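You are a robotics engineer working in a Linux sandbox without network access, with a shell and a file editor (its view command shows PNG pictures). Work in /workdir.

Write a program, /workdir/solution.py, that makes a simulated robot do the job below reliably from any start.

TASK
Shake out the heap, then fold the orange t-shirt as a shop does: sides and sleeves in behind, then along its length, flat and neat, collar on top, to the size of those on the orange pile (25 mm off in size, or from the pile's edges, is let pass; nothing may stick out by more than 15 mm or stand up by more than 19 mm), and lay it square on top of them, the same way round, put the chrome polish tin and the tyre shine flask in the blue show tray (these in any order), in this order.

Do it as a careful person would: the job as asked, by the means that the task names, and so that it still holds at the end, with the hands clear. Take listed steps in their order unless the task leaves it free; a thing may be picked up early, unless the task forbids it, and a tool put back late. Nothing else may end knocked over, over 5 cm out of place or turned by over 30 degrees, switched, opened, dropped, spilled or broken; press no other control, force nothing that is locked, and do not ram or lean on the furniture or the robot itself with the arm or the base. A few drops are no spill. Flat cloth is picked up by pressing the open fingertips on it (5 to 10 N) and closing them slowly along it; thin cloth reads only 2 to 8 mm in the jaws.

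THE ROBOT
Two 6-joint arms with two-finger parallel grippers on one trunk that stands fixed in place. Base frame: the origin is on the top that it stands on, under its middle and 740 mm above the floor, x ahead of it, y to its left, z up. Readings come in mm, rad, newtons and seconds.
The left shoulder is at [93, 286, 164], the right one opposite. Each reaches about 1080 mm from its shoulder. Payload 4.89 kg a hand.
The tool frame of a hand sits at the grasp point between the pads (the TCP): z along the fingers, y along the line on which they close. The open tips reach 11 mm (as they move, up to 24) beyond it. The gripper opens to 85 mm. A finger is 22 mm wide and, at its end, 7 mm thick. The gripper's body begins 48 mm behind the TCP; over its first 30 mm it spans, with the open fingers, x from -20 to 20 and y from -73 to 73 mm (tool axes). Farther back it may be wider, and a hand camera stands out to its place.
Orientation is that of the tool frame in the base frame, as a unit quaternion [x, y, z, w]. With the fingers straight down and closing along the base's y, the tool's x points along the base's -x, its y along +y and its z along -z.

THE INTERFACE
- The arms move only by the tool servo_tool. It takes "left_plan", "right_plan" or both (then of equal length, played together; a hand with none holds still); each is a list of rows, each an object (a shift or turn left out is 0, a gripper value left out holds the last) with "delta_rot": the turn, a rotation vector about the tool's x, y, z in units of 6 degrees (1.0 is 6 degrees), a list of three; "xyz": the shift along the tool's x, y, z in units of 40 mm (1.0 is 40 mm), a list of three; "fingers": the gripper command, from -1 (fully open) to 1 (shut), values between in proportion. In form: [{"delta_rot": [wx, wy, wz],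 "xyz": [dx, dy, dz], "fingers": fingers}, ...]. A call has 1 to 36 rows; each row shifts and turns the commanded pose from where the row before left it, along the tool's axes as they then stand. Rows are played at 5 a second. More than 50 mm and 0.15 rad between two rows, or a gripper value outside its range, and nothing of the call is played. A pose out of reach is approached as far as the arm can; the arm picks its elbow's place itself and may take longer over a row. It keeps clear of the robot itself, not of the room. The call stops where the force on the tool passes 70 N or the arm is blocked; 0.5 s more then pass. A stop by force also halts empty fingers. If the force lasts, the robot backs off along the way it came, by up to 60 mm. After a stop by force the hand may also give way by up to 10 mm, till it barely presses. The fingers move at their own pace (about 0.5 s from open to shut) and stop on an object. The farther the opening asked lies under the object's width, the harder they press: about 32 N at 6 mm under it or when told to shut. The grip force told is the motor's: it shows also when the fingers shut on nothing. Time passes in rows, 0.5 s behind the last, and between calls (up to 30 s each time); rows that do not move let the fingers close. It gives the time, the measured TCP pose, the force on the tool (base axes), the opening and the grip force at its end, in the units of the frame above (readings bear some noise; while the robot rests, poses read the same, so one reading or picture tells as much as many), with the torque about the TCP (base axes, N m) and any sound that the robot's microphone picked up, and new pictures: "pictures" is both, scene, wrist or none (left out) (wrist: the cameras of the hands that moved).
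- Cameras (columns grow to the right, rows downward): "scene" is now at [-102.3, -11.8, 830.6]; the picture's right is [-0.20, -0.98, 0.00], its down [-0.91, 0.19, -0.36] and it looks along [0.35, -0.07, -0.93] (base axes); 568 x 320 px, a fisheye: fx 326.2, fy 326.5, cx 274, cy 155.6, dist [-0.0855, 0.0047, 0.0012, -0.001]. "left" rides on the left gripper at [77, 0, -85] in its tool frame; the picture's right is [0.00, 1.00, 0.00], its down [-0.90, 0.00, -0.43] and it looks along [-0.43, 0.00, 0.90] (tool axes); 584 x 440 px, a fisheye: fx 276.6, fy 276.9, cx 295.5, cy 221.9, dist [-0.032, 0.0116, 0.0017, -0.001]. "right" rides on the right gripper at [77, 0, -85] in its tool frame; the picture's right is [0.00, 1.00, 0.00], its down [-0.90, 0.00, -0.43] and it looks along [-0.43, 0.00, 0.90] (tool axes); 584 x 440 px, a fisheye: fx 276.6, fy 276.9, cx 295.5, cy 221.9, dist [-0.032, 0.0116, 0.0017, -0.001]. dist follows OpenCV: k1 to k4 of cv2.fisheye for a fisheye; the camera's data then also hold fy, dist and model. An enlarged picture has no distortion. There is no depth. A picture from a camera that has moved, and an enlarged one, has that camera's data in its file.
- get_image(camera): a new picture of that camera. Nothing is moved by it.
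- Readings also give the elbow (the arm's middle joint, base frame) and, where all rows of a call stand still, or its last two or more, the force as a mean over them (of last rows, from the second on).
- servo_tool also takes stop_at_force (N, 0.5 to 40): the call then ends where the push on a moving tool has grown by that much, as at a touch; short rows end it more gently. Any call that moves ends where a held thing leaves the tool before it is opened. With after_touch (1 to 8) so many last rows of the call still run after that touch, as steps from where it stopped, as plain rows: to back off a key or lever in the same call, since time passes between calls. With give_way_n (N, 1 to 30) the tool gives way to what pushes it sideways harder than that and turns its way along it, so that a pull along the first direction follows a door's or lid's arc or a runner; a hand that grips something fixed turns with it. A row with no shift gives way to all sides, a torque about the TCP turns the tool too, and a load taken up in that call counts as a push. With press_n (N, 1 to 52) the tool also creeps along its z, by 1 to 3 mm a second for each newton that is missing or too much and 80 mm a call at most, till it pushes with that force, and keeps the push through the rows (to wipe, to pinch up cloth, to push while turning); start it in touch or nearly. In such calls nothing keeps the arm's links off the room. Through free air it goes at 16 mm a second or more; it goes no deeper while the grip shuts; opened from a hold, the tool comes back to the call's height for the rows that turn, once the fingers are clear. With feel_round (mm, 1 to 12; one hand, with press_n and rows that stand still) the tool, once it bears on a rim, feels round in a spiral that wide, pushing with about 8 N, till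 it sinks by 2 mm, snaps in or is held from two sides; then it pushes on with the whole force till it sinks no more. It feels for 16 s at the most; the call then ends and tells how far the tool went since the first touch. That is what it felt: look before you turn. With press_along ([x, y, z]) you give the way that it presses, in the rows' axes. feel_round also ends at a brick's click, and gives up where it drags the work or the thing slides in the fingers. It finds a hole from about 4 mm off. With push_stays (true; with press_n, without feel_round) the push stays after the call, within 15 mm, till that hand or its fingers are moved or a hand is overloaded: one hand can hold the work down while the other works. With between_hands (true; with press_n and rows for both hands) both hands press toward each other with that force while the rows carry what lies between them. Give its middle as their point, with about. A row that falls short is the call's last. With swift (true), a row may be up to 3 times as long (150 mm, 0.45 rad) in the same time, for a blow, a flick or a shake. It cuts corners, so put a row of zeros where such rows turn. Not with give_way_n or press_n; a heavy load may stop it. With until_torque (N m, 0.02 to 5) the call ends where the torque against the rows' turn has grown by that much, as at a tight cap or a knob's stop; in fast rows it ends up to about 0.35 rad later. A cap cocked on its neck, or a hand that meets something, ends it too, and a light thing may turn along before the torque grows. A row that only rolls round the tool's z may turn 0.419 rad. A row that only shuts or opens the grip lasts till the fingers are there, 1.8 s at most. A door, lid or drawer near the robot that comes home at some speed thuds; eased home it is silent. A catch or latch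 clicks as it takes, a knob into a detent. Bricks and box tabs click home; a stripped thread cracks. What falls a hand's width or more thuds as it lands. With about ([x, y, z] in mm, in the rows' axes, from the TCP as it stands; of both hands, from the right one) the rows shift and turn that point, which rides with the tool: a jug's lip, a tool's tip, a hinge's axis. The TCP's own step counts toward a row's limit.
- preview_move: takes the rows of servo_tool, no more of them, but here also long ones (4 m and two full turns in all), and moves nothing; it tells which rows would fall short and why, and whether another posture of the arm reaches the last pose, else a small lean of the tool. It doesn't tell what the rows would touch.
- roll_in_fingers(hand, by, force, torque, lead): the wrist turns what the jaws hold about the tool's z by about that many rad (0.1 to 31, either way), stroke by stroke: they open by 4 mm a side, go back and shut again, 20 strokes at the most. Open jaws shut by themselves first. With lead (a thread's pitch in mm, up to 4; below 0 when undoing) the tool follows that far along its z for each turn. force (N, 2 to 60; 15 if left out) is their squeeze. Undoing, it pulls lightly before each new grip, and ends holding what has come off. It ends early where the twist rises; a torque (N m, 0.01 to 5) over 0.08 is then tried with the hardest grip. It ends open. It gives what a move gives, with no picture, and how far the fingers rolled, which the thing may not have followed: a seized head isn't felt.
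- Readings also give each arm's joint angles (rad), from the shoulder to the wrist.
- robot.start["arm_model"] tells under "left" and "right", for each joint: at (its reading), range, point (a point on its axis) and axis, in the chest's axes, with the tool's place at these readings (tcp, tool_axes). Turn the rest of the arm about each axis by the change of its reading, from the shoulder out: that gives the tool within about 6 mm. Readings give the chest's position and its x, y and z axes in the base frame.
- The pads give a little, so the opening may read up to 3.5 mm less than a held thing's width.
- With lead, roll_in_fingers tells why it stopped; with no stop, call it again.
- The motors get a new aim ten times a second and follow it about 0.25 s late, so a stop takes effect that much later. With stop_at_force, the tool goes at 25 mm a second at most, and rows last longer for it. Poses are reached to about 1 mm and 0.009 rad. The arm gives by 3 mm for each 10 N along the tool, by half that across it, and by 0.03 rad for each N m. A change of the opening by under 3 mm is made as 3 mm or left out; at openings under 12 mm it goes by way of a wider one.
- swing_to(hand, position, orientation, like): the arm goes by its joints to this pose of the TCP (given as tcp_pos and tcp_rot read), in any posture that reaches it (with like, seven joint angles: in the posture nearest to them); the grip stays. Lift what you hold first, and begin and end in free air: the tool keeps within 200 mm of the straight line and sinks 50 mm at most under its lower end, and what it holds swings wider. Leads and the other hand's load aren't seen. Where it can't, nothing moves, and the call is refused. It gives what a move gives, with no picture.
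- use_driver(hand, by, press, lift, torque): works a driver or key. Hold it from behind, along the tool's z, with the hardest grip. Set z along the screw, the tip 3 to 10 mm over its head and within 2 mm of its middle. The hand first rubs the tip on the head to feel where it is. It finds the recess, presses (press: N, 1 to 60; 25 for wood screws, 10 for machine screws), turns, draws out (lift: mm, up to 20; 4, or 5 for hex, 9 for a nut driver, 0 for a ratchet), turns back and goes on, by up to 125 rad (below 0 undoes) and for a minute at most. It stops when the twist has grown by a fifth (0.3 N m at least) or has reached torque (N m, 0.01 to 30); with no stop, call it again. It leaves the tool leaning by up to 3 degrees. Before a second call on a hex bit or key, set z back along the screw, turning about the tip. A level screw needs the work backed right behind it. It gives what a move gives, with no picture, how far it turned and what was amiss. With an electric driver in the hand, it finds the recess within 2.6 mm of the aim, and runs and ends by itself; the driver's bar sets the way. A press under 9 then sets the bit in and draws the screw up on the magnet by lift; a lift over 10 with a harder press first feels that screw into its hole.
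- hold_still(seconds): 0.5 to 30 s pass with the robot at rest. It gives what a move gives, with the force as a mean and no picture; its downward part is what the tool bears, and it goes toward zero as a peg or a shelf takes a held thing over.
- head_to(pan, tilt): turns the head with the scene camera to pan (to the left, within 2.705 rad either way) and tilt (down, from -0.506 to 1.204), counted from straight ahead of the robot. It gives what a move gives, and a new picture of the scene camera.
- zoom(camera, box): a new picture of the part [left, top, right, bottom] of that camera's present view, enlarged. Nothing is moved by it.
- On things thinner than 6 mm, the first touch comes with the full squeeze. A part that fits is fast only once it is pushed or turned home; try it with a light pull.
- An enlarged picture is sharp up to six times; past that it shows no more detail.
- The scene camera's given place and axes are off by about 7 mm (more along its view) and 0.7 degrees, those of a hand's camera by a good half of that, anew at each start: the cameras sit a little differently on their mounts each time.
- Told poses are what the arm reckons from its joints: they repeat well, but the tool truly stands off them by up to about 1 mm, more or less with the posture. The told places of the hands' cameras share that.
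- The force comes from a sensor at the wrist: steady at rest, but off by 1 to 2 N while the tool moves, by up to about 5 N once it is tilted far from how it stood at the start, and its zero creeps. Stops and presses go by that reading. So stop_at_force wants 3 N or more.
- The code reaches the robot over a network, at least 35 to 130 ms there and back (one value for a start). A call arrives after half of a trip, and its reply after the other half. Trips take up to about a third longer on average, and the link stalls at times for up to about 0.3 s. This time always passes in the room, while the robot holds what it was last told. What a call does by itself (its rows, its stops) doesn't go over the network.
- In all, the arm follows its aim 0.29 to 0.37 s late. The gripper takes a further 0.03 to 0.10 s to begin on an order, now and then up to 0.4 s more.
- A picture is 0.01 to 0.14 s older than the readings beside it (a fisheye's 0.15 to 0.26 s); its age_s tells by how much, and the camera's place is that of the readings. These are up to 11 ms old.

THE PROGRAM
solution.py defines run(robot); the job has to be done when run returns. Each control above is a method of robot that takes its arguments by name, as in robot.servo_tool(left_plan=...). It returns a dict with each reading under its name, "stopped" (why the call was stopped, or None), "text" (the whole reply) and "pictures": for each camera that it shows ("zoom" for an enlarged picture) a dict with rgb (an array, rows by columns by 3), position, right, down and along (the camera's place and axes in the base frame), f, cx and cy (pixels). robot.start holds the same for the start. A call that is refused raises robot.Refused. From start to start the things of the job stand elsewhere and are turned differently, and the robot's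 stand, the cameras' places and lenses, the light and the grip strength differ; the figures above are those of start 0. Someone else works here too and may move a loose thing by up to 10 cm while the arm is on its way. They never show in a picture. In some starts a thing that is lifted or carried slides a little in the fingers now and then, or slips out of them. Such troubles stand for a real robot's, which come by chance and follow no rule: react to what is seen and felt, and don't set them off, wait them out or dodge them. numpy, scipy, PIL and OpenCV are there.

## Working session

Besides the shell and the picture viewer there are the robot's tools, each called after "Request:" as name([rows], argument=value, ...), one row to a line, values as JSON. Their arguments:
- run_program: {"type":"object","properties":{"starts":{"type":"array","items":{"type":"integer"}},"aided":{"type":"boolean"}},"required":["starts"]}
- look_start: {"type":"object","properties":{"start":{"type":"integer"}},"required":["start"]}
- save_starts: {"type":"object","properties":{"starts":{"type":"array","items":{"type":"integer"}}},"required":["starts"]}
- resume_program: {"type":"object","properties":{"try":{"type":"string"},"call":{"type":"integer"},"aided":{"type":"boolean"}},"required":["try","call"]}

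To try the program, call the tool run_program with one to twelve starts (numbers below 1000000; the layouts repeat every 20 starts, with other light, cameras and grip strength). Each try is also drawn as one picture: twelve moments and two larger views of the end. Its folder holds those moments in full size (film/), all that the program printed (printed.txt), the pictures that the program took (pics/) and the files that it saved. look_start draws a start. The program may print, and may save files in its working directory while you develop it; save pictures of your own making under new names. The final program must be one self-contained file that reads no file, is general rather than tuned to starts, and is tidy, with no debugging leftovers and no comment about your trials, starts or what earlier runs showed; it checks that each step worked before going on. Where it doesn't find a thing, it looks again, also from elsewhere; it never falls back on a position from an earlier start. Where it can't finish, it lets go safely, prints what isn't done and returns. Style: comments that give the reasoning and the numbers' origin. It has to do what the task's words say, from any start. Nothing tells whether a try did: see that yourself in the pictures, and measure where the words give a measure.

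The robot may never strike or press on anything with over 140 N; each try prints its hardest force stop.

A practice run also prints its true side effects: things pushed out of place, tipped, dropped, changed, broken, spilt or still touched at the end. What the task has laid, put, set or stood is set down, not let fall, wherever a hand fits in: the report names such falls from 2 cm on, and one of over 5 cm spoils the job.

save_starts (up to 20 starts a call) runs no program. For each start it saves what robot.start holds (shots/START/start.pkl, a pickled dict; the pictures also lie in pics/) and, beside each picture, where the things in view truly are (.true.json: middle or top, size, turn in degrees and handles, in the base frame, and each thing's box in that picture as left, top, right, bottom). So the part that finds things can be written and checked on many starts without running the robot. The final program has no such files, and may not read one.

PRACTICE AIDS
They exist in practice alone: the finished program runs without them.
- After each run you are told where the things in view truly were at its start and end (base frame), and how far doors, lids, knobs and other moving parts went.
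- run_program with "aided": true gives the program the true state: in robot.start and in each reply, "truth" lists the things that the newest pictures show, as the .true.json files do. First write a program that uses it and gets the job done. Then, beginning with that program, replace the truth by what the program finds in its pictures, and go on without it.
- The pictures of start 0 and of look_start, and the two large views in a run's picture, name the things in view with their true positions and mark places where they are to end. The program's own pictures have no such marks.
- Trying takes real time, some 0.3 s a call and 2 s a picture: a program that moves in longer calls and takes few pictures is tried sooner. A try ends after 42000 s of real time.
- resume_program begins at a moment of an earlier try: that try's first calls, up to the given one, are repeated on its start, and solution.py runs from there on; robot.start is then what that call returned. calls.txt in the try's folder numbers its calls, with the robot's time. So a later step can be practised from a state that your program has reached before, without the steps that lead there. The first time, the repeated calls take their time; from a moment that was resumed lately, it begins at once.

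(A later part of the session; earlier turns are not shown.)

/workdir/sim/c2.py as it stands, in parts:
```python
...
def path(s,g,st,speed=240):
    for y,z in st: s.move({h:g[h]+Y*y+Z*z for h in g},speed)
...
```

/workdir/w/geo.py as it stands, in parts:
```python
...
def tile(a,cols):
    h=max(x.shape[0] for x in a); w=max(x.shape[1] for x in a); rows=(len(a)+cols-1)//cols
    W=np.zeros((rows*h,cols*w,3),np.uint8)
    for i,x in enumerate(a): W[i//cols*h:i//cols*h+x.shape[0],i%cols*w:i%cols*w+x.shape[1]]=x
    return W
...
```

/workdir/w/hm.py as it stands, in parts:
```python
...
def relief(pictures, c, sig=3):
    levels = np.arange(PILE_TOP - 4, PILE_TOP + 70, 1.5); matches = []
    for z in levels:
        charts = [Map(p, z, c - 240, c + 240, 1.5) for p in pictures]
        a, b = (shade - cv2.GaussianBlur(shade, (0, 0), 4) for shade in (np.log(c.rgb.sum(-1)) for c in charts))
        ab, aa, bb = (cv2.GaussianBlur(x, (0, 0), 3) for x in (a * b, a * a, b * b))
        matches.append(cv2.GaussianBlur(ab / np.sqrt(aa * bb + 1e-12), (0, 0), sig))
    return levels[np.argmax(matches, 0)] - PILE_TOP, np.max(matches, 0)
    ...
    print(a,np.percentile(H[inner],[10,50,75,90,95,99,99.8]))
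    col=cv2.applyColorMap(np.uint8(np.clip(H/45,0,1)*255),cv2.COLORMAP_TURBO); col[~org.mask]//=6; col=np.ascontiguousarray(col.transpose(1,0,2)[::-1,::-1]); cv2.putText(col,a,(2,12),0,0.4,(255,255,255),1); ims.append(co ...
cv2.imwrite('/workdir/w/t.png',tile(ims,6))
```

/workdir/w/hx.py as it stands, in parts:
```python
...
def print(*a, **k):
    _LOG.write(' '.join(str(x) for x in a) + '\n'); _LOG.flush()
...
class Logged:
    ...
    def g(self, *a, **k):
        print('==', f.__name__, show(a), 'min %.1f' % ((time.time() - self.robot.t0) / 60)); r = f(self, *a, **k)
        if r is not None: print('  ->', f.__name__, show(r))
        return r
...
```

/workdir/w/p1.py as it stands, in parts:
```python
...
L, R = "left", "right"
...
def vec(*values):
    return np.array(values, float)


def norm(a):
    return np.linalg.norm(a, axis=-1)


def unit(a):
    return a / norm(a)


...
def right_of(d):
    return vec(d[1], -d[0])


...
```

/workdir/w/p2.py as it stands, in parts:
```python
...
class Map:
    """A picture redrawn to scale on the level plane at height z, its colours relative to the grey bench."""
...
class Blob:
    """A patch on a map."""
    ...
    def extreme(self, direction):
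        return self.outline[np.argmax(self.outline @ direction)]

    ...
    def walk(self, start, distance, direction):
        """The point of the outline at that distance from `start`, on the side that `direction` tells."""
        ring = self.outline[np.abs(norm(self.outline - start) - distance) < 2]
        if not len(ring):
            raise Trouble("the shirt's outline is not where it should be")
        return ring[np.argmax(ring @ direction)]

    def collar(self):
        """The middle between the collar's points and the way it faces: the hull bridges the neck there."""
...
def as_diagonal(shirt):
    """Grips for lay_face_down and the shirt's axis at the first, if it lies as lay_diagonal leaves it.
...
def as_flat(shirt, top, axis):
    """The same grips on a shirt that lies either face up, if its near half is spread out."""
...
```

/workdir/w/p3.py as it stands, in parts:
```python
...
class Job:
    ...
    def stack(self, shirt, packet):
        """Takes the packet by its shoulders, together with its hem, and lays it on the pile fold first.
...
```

View /workdir/w/t.png

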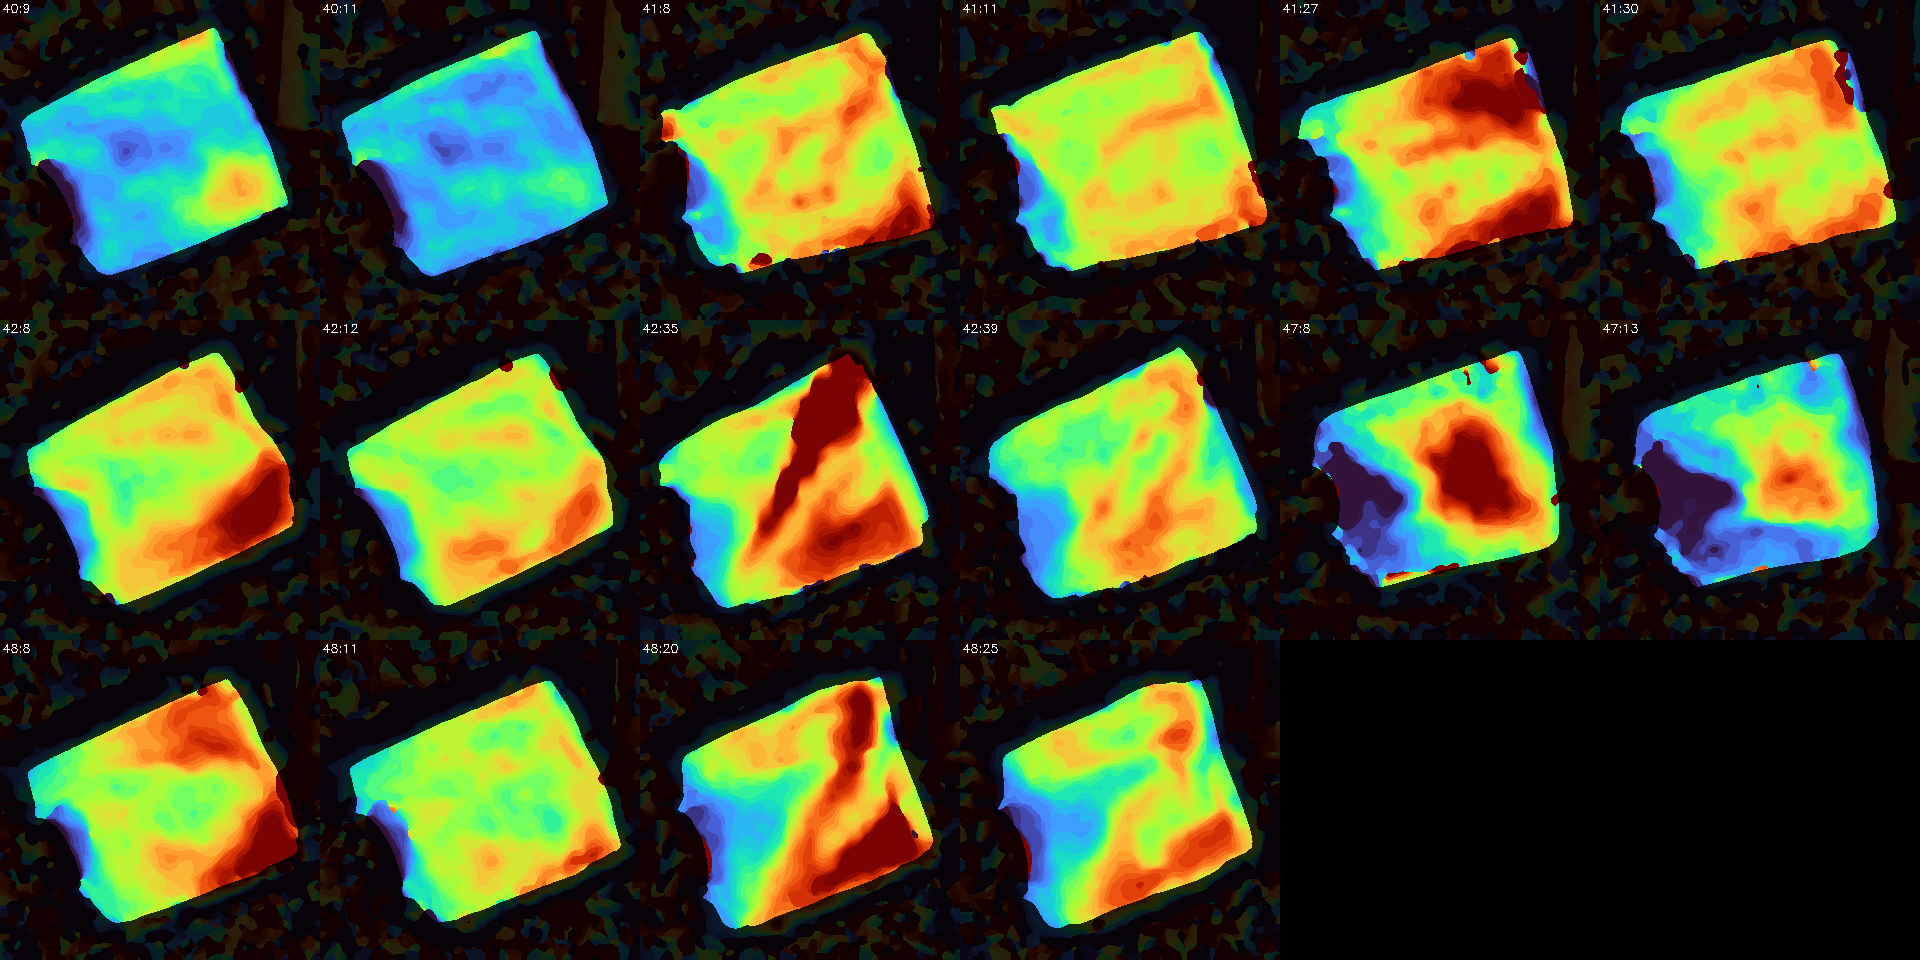

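```bash
cd /workdir && for s in 40 41 42 47 48; do echo "### $s"; awk '/== stack/{f=1} /@@ seen/{f=0} f&&/servo_tool/&&/\| R/&&!/w8[45]\.. g0.*w8[45]\.. g0/{print}' runs/019_start$s/log.txt | cut -c1-200 | grep -v "servo_tool [23][0-9]"; done; python3 - <<'EOF'
import sys,glob
sys.path.insert(0,'/workdir/w')
from geo import *
a=[]
for s,k in ((47,7),(41,7),(42,7),(42,34),(48,19)):
    v=cv2.imread(glob.glob(f'/workdir/runs/019_start{s}/v_{k:02d}*')[0])[200:460,220:540]; a.append(cv2.resize(v,(400,325)))
    for h in('left','right'):
        a.append(cv2.resize(cv2.imread(f'/workdir/runs/019_start{s}/g_{k:02d}_{h}.png')[60:385,92:492],(400,325)))
cv2.imwrite('/workdir/w/t.png',tile(a,3))
EOF
```

```text
### 40
 98 servo_tool 10 wall   2.1 t=198.2 | L [ 525.8 -381.1   58.3] y178 l5 w85.0 g0 F[0.4 0.4 0.5] | R [ 310.9 -368.3   58.5] y-1 l6 w76.3 g0 F[-0.  -0.1  0.4] 
 99 servo_tool  2 wall  11.2 t=199.3 | L [ 528.8 -381.3    4.6] y178 l5 w85.0 g2 F[-1.2  1.1  6.2] | R [ 311.6 -371.2    4.1] y-1 l6 w76.6 g1 F[-0.8 -0.8  4.5] 
100 servo_tool  7 wall  56.1 t=201.9 | L [ 528.4 -342.9    5.9] y178 l26 w8.8 g37 F[-3.3  1.  11.6] | R [ 313.9 -337.     3.8] y-1 l26 w6.6 g32 F[-0.9 -1.3  9.8] 
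104 servo_tool 10 wall  44.7 t=212.8 | L [727.9 256.6 123.7] y-154 l34 w75.2 g0 F[-0.6  0.6 -1.1] | R [532.9 163.3 123.9] y25 l35 w75.6 g0 F[-0.6 -1.5  2.3] 
### 41
 91 servo_tool  2 wall   8.7 t=180.8 | L [ 540.6 -416.6    5.6] y178 l3 w85.0 g1 F[-1.1  1.5  5. ] | R [ 325.9 -410.4    5.8] y-1 l5 w85.0 g0 F[-0.1  0.9  6.3] 
 92 servo_tool  7 wall  80.3 t=184.5 | L [ 540.9 -377.8    6.9] y178 l23 w9.6 g38 F[-1.9  1.5  9.7] | R [ 326.  -370.3    6.4] y-1 l27 w9.6 g36 F[-0.4  1.9 11.9] 
 96 servo_tool 11 wall  63.6 t=195.9 | L [815.4 205.  112.9] y-163 l23 w74.8 g0 F[-0.6  0.6 -0.7] | R [605.8 144.  114.1] y18 l31 w75.7 g0 F[ 0.6 -0.3 -0.6] 
302 servo_tool  2 wall   7.2 t=656.1 | L [ 537.5 -429.9    5.7] y177 l3 w85.0 g1 F[-1.5  1.9  3.7] | R [ 322.7 -418.9    4.8] y-3 l5 w85.0 g0 F[0.  0.3 4.4] 
303 servo_tool  7 wall  63.7 t=659.9 | L [ 540.  -391.7    8.4] y176 l23 w10.4 g35 F[-2.2  3.7 13.4] | R [ 323.8 -379.8    6.1] y-2 l27 w6.7 g24 F[-0.4  0.2 10.3] 
307 servo_tool 11 wall  44.2 t=671.3 | L [825.6 207.9 113.2] y-165 l25 w75.7 g0 F[-0.9  0.8 -0.3] | R [619.1 154.4 118.1] y16 l35 w75.1 g0 F[ 0.2 -1.2 -0.9] 
### 42
 91 servo_tool  2 wall   9.7 t=189.0 | L [ 561.9 -429.1    4.9] y177 l5 w85.0 g0 F[-0.5  1.3  5.9] | R [ 346.8 -420.2    4.8] y-1 l5 w85.0 g1 F[-0.1  0.3  4. ] 
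 92 servo_tool  7 wall  57.4 t=191.7 | L [ 562.7 -391.     5.4] y177 l27 w8.0 g37 F[-0.9 -0.5  9.6] | R [ 348.  -382.2    6.1] y-2 l26 w7.5 g35 F[ 1.1  2.3 12.3] 
 96 servo_tool 11 wall  48.8 t=203.2 | L [745. 225. 116.] y-153 l25 w75.5 g0 F[ 0.4  0.4 -0.5] | R [548.1 129.4 112. ] y26 l25 w75.2 g0 F[ 0.6 -0.2 -0.5] 
379 servo_tool  7 wall  54.3 t=830.5 | L [ 562.2 -379.7    6.1] y179 l27 w8.5 g37 F[-0.6  0.4 10.1] | R [ 347.2 -377.8    5.2] y0 l27 w8.8 g22 F[0.5 0.4 9.2] 
383 servo_tool 11 wall  52.2 t=842.2 | L [752.7 218.4 115.1] y-155 l24 w75.2 g0 F[ 0.8  0.6 -0.9] | R [555.5 129.  112. ] y24 l24 w75.5 g0 F[-0.1 -0.2 -1. ] 
### 47
 92 servo_tool  7 wall  59.5 t=181.3 | L [ 625.3 -390.     7.1] y179 l27 w10.1 g32 F[-3.4  2.1 13. ] | R [ 409.8 -387.9    5.4] y-1 l27 w7.4 g19 F[-0.6 -0.6 11.7] 
 96 servo_tool 10 wall  43.9 t=192.4 | L [853.3 206.5 110.8] y-166 l23 w74.9 g0 F[-1.2  0.9 -0.1] | R [637.6 157.4 117.6] y17 l38 w75.3 g0 F[-0.2 -0.2  2.6] 
### 48
 90 servo_tool 10 wall   2.1 t=174.3 | L [ 564.  -426.2   60.1] y178 l5 w85.0 g0 F[-0.6 -0.6  0.2] | R [ 351.2 -417.2   58.5] y-1 l5 w79.0 g0 F[-0.2  0.6 -0.7] 
 91 servo_tool  2 wall   7.8 t=175.4 | L [ 567.  -425.1    4.2] y178 l5 w85.0 g0 F[-0.6 -0.7  3.3] | R [ 350.1 -416.6    4.8] y-1 l5 w79.7 g1 F[-1.3  0.9  3.8] 
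 92 servo_tool  7 wall  63.2 t=178.8 | L [ 566.5 -385.7    6.2] y178 l27 w8.7 g41 F[-2.3  1.8 13.8] | R [ 351.6 -381.7    6. ] y-1 l27 w8.1 g33 F[-0.9  1.8 10.4] 
 96 servo_tool 11 wall  49.9 t=190.0 | L [751.  220.  108.4] y-155 l23 w75.3 g0 F[-0.4  0.7  1.1] | R [551.2 129.4 111.7] y25 l25 w74.7 g0 F[-1.  0. -1.] 
243 servo_tool  2 wall   9.9 t=503.1 | L [ 567.1 -421.     5. ] y178 l5 w85.0 g1 F[-0.4  0.1  5.1] | R [ 351.7 -414.4    5.6] y-1 l5 w85.0 g1 F[-0.6 -0.6  5.9] 
244 servo_tool  7 wall  58.1 t=506.0 | L [ 568.3 -382.7    6.9] y177 l27 w9.3 g40 F[-3.5  1.  14.2] | R [ 353.9 -374.8    6.3] y-2 l27 w8.1 g27 F[-0.4  2.   9. ] 
248 servo_tool 11 wall  46.2 t=517.0 | L [772.9 208.8 109.3] y-157 l21 w74.7 g0 F[-0.8  0.5  1.2] | R [570.4 126.  109.7] y23 l24 w74.7 g0 F[-0.3  0.1 -1.8] 
```

View /workdir/w/t.png

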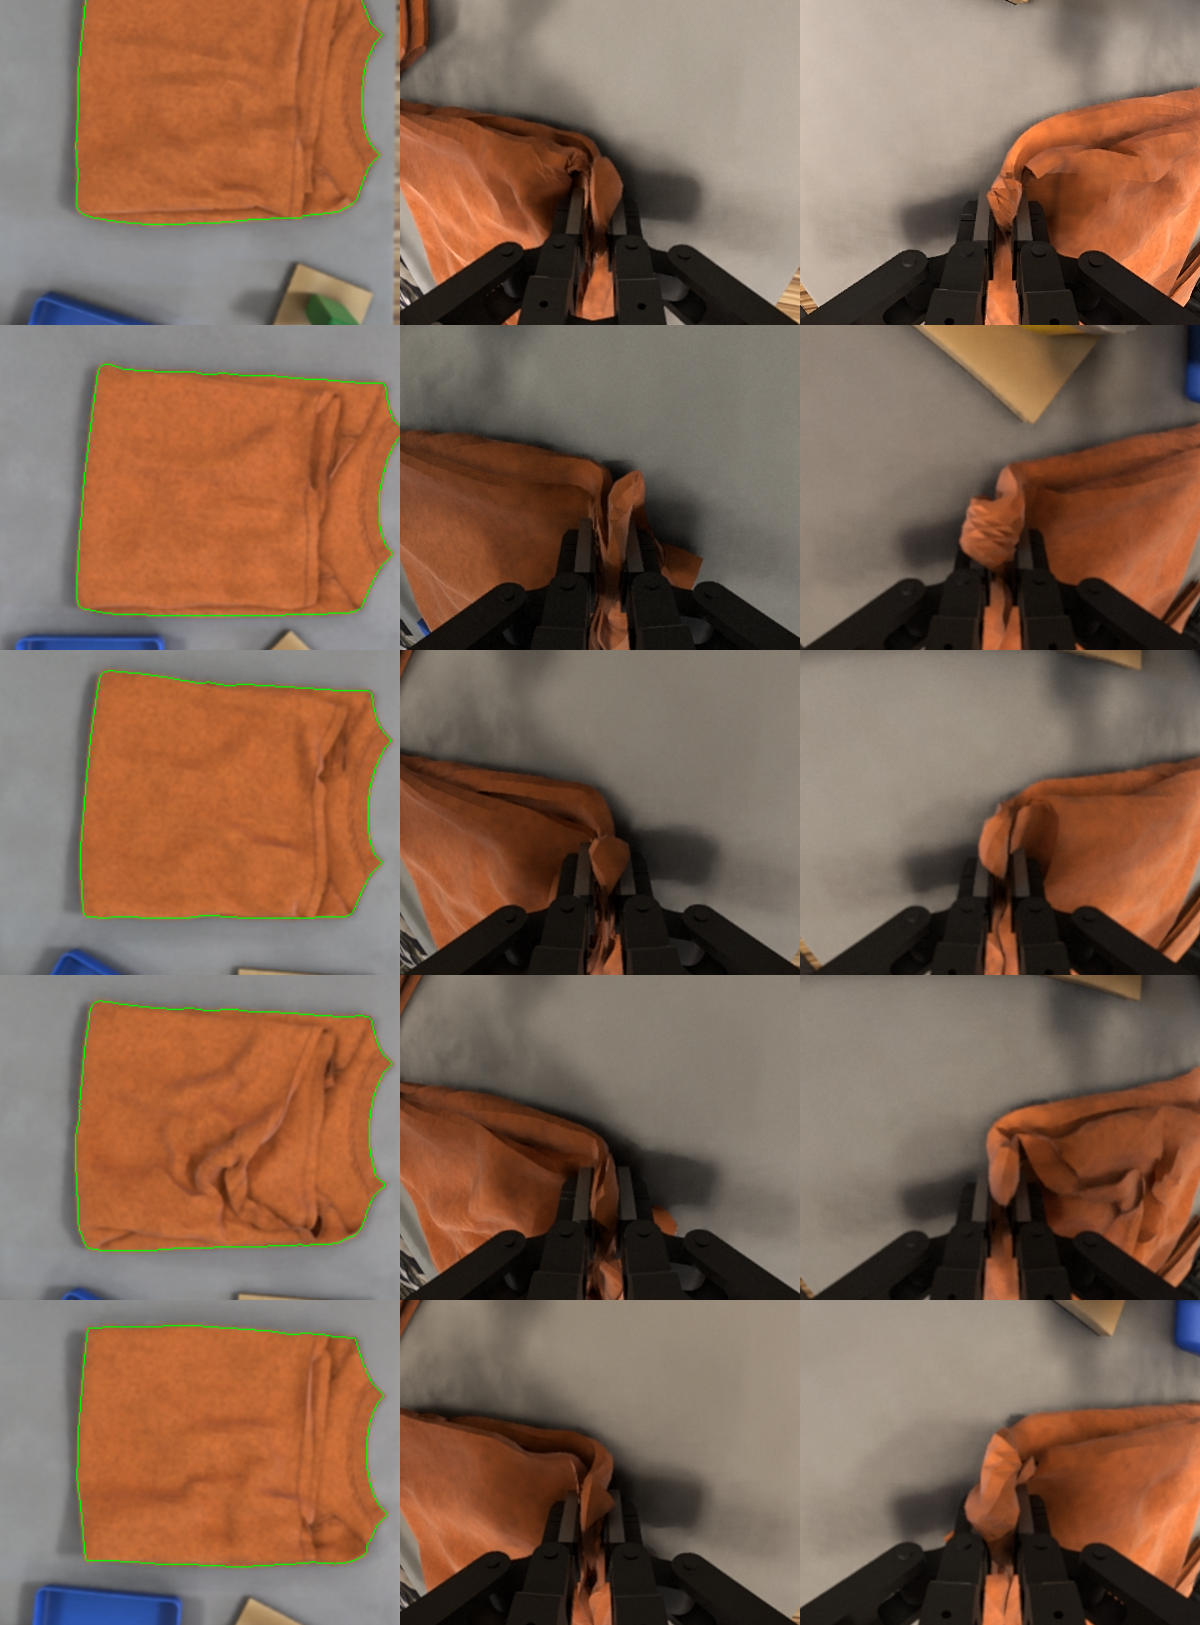

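```bash
cd /workdir && ls runs/018_start37; python3 w/hm.py 018 37:0
python3 - <<'EOF'
import glob,re,numpy as np
out=[]
for d in sorted(glob.glob('/workdir/runs/01[2-9]_*')):
    try: L=open(d+'/log.txt').read().split('\n')
    except: continue
    m=next((re.search(r'edges (\S+) .* lane (\d+)',l) for l in L if l.startswith('shift')),None)
    if not m: continue
    foot=np.array([int(m[2])-45,float(m[1])+130]); line=np.array([np.cos(np.radians(77)),np.sin(np.radians(77))]); s=[]
    for i,l in enumerate(L):
        if l.startswith('== lay_diagonal'):
            p=[x for x in L[i-3:i] if 'servo' in x][-1]; g=np.array(re.search(r'R \[(.*?)\]',p)[1].split(),float)[:2]
            lost=any('left the tool' in x for x in L[i:i+4])
            s.append('%d%s'%((g-foot)@line-16,'!' if lost else ''))
    print(d[-11:],' '.join(s))
EOF
cat > w/dg.py <<'EOF'
import glob,sys
exec(open('/workdir/w/p1.py').read()+open('/workdir/w/p2.py').read())
def blob(f):
    im=cv2.imread(f)[::-1,::-1].transpose(1,0,2); g=np.uint8((im==(0,255,0)).all(-1))
    m=Map.__new__(Map); m.cell=1.5; m.low=vec(90,-493); m.seen=g>=0; m.places=np.stack(np.meshgrid(np.arange(g.shape[1]),np.arange(g.shape[0])),-1)*1.5+m.low
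    m.rgb=im[:,:,::-1]/140+1e-3; m.green=m.rgb[...,1]/m.rgb[...,0]
    return Blob(m,max(cv2.findContours(g,cv2.RETR_EXTERNAL,cv2.CHAIN_APPROX_NONE)[0],key=len))
if __name__=='__main__':
  for f in sorted(glob.glob('/workdir/runs/01[4-9]_*/v_*')):
    if not('shake' in f or 'diagonal' in f or 'face' in f): continue
    s=blob(f)
    try:
        if 'face' in f:
            c=s.collar()
            if c and as_flat(s,*c):
                top,axis=c; across=right_of(axis); corner=s.extreme(-across-1.5*axis); side,hem=(unit(s.walk(corner,150,w)-corner) for w in(axis,across))
                if '019' in f: print('   F',f[14:-4],'area %d'%s.area,'d %.0f'%norm(top-corner),'cos %.2f'%(side@hem),'x %.0f'%((corner-top)@across))
        elif s.fill<.75 and as_diagonal(s):
            cuff=s.extreme(vec(-1,1)); t=unit(s.walk(cuff,240,vec(1,1))-cuff)
            print(f[14:-14],'%.2f'%(unit(s.walk(cuff,90,right_of(t))-cuff)@t),end='; ')
    except Trouble as e: print(f,e)
EOF
python3 w/dg.py
```

```text
calls.txt
collar.pkl
film
film.png
fold.pkl
log.pkl
log.txt
near.pkl
pics
printed.txt
solution.py
st_00_stackbare.pkl
37:0 [-4.  -4.  -2.5  0.5  0.5  2.   2. ]
/012_start0 -77
/012_start1 -78
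012_start17 -79
012_start18 -40
/012_start6 -27
/012_start7 -32
/013_start1 -70
013_start10 -66
013_start16 -68
/013_start3 -81
/013_start7 -42
/013_start9 -6
/014_start0 -71
/014_start1 -83
014_start18 -1
/014_start3 -45
/014_start7 1
/014_start9 -60
015_start22 -74
015_start24 -71
015_start25 -62
015_start28 -63
015_start31 -25
015_start32 -67
017_start26 -65
017_start33 -77
017_start34 -63
017_start35 -22
017_start37 -70
017_start39 -86
018_start37 
019_start40 -70 145 19 44 -5 -40 65 -51 65 -53 48 -66 27 -105
019_start41 -77 153! 96 -39 -21
019_start42 -77 106! 168 -29 145! 164 -18 -20 -36
019_start43 -48 -4 64! -8 164 139!
019_start47 -45 93! 75 28 16 -2 -4 -7 28 -4 -4 25 31 12 13 -27
019_start48 -85 125 -72
014_start0/v_01 -0.22; 014_start1/v_01 -0.20; 014_start18/v_01 -0.04; 014_start3/v_01 -0.13; 014_start7/v_01 -0.06; 014_start9/v_01 -0.19; 015_start22/v_01 -0.13; 015_start24/v_01 -0.20; 015_start25/v_01 -0.11; 015_start28/v_01 -0.13; 015_start31/v_01 -0.12; 015_start32/v_01 -0.11; 017_start26/v_01 -0.15; 017_start33/v_01 -0.12; 017_start34/v_01 -0.12; 017_start35/v_01 -0.03; 017_start37/v_01 -0.14; 017_start39/v_01 -0.11; 019_start40/v_02_la 0.01;    F 019_start40/v_03_lay_face_down area 260415 d 706 cos -0.08 x -207
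019_start40/v_15_la -0.04; 019_start41/v_02_la -0.05;    F 019_start41/v_03_lay_face_down area 281313 d 720 cos -0.08 x -208
019_start41/v_17_la -0.83; 019_start41/v_21_la -0.08;    F 019_start41/v_22_lay_face_down area 282231 d 717 cos -0.06 x -185
019_start42/v_02_la -0.15;    F 019_start42/v_03_lay_face_down area 268497 d 717 cos -0.13 x -186
019_start42/v_24_la 0.04; 019_start42/v_26_la -0.77; 019_start42/v_29_la -0.04;    F 019_start42/v_30_lay_face_down area 264339 d 712 cos -0.09 x -183
019_start43/v_02_la -0.11;    F 019_start43/v_03_lay_face_down area 258835 d 688 cos -0.11 x -224
019_start47/v_02_la -0.06;    F 019_start47/v_03_lay_face_down area 257766 d 710 cos -0.08 x -195
019_start48/v_02_la -0.09;    F 019_start48/v_03_lay_face_down area 277636 d 720 cos -0.07 x -202
019_start48/v_13_la -0.04;    F 019_start48/v_14_lay_face_down area 238806 d 644 cos -0.33 x -217
   F 019_start48/v_15_lay_face_down area 243328 d 682 cos -0.16 x -213
```

```bash
cd /workdir && sed -i 's/PILE_TOP - 4, PILE_TOP + 70/PILE_TOP - 28, PILE_TOP + 70/; s/np.clip(H\/45,0,1)/np.clip((H+OFF)\/45,0,1)/; s/^ims=\[\]/import os; OFF=int(os.environ.get("OFF",0)); ims=[]/' w/hm.py && OFF=25 python3 w/hm.py 018 37:0 && cp w/t.png w/t1.png && python3 w/hm.py 017 37:9 26:9 33:9 34:9 39:9 && python3 -c "
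import cv2,numpy as np
a=cv2.imread('/workdir/w/t1.png')[:,:320];b=cv2.imread('/workdir/w/t.png')[:,:1600];cv2.imwrite('/workdir/w/t.png',np.hstack([a,b]))"
```

```text
37:0 [-10.   -4.   -2.5   0.5   0.5   2.    2. ]
37:9 [20.  30.5 36.5 41.  45.5 50.  50. ]
26:9 [ 6.5 20.  24.5 30.5 32.  33.5 36.5]
33:9 [12.5 18.5 23.  26.  27.5 30.5 32. ]
34:9 [ 9.5 15.5 17.  20.  21.5 24.5 26. ]
39:9 [11.  15.5 18.5 20.  21.5 23.  24.5]
```

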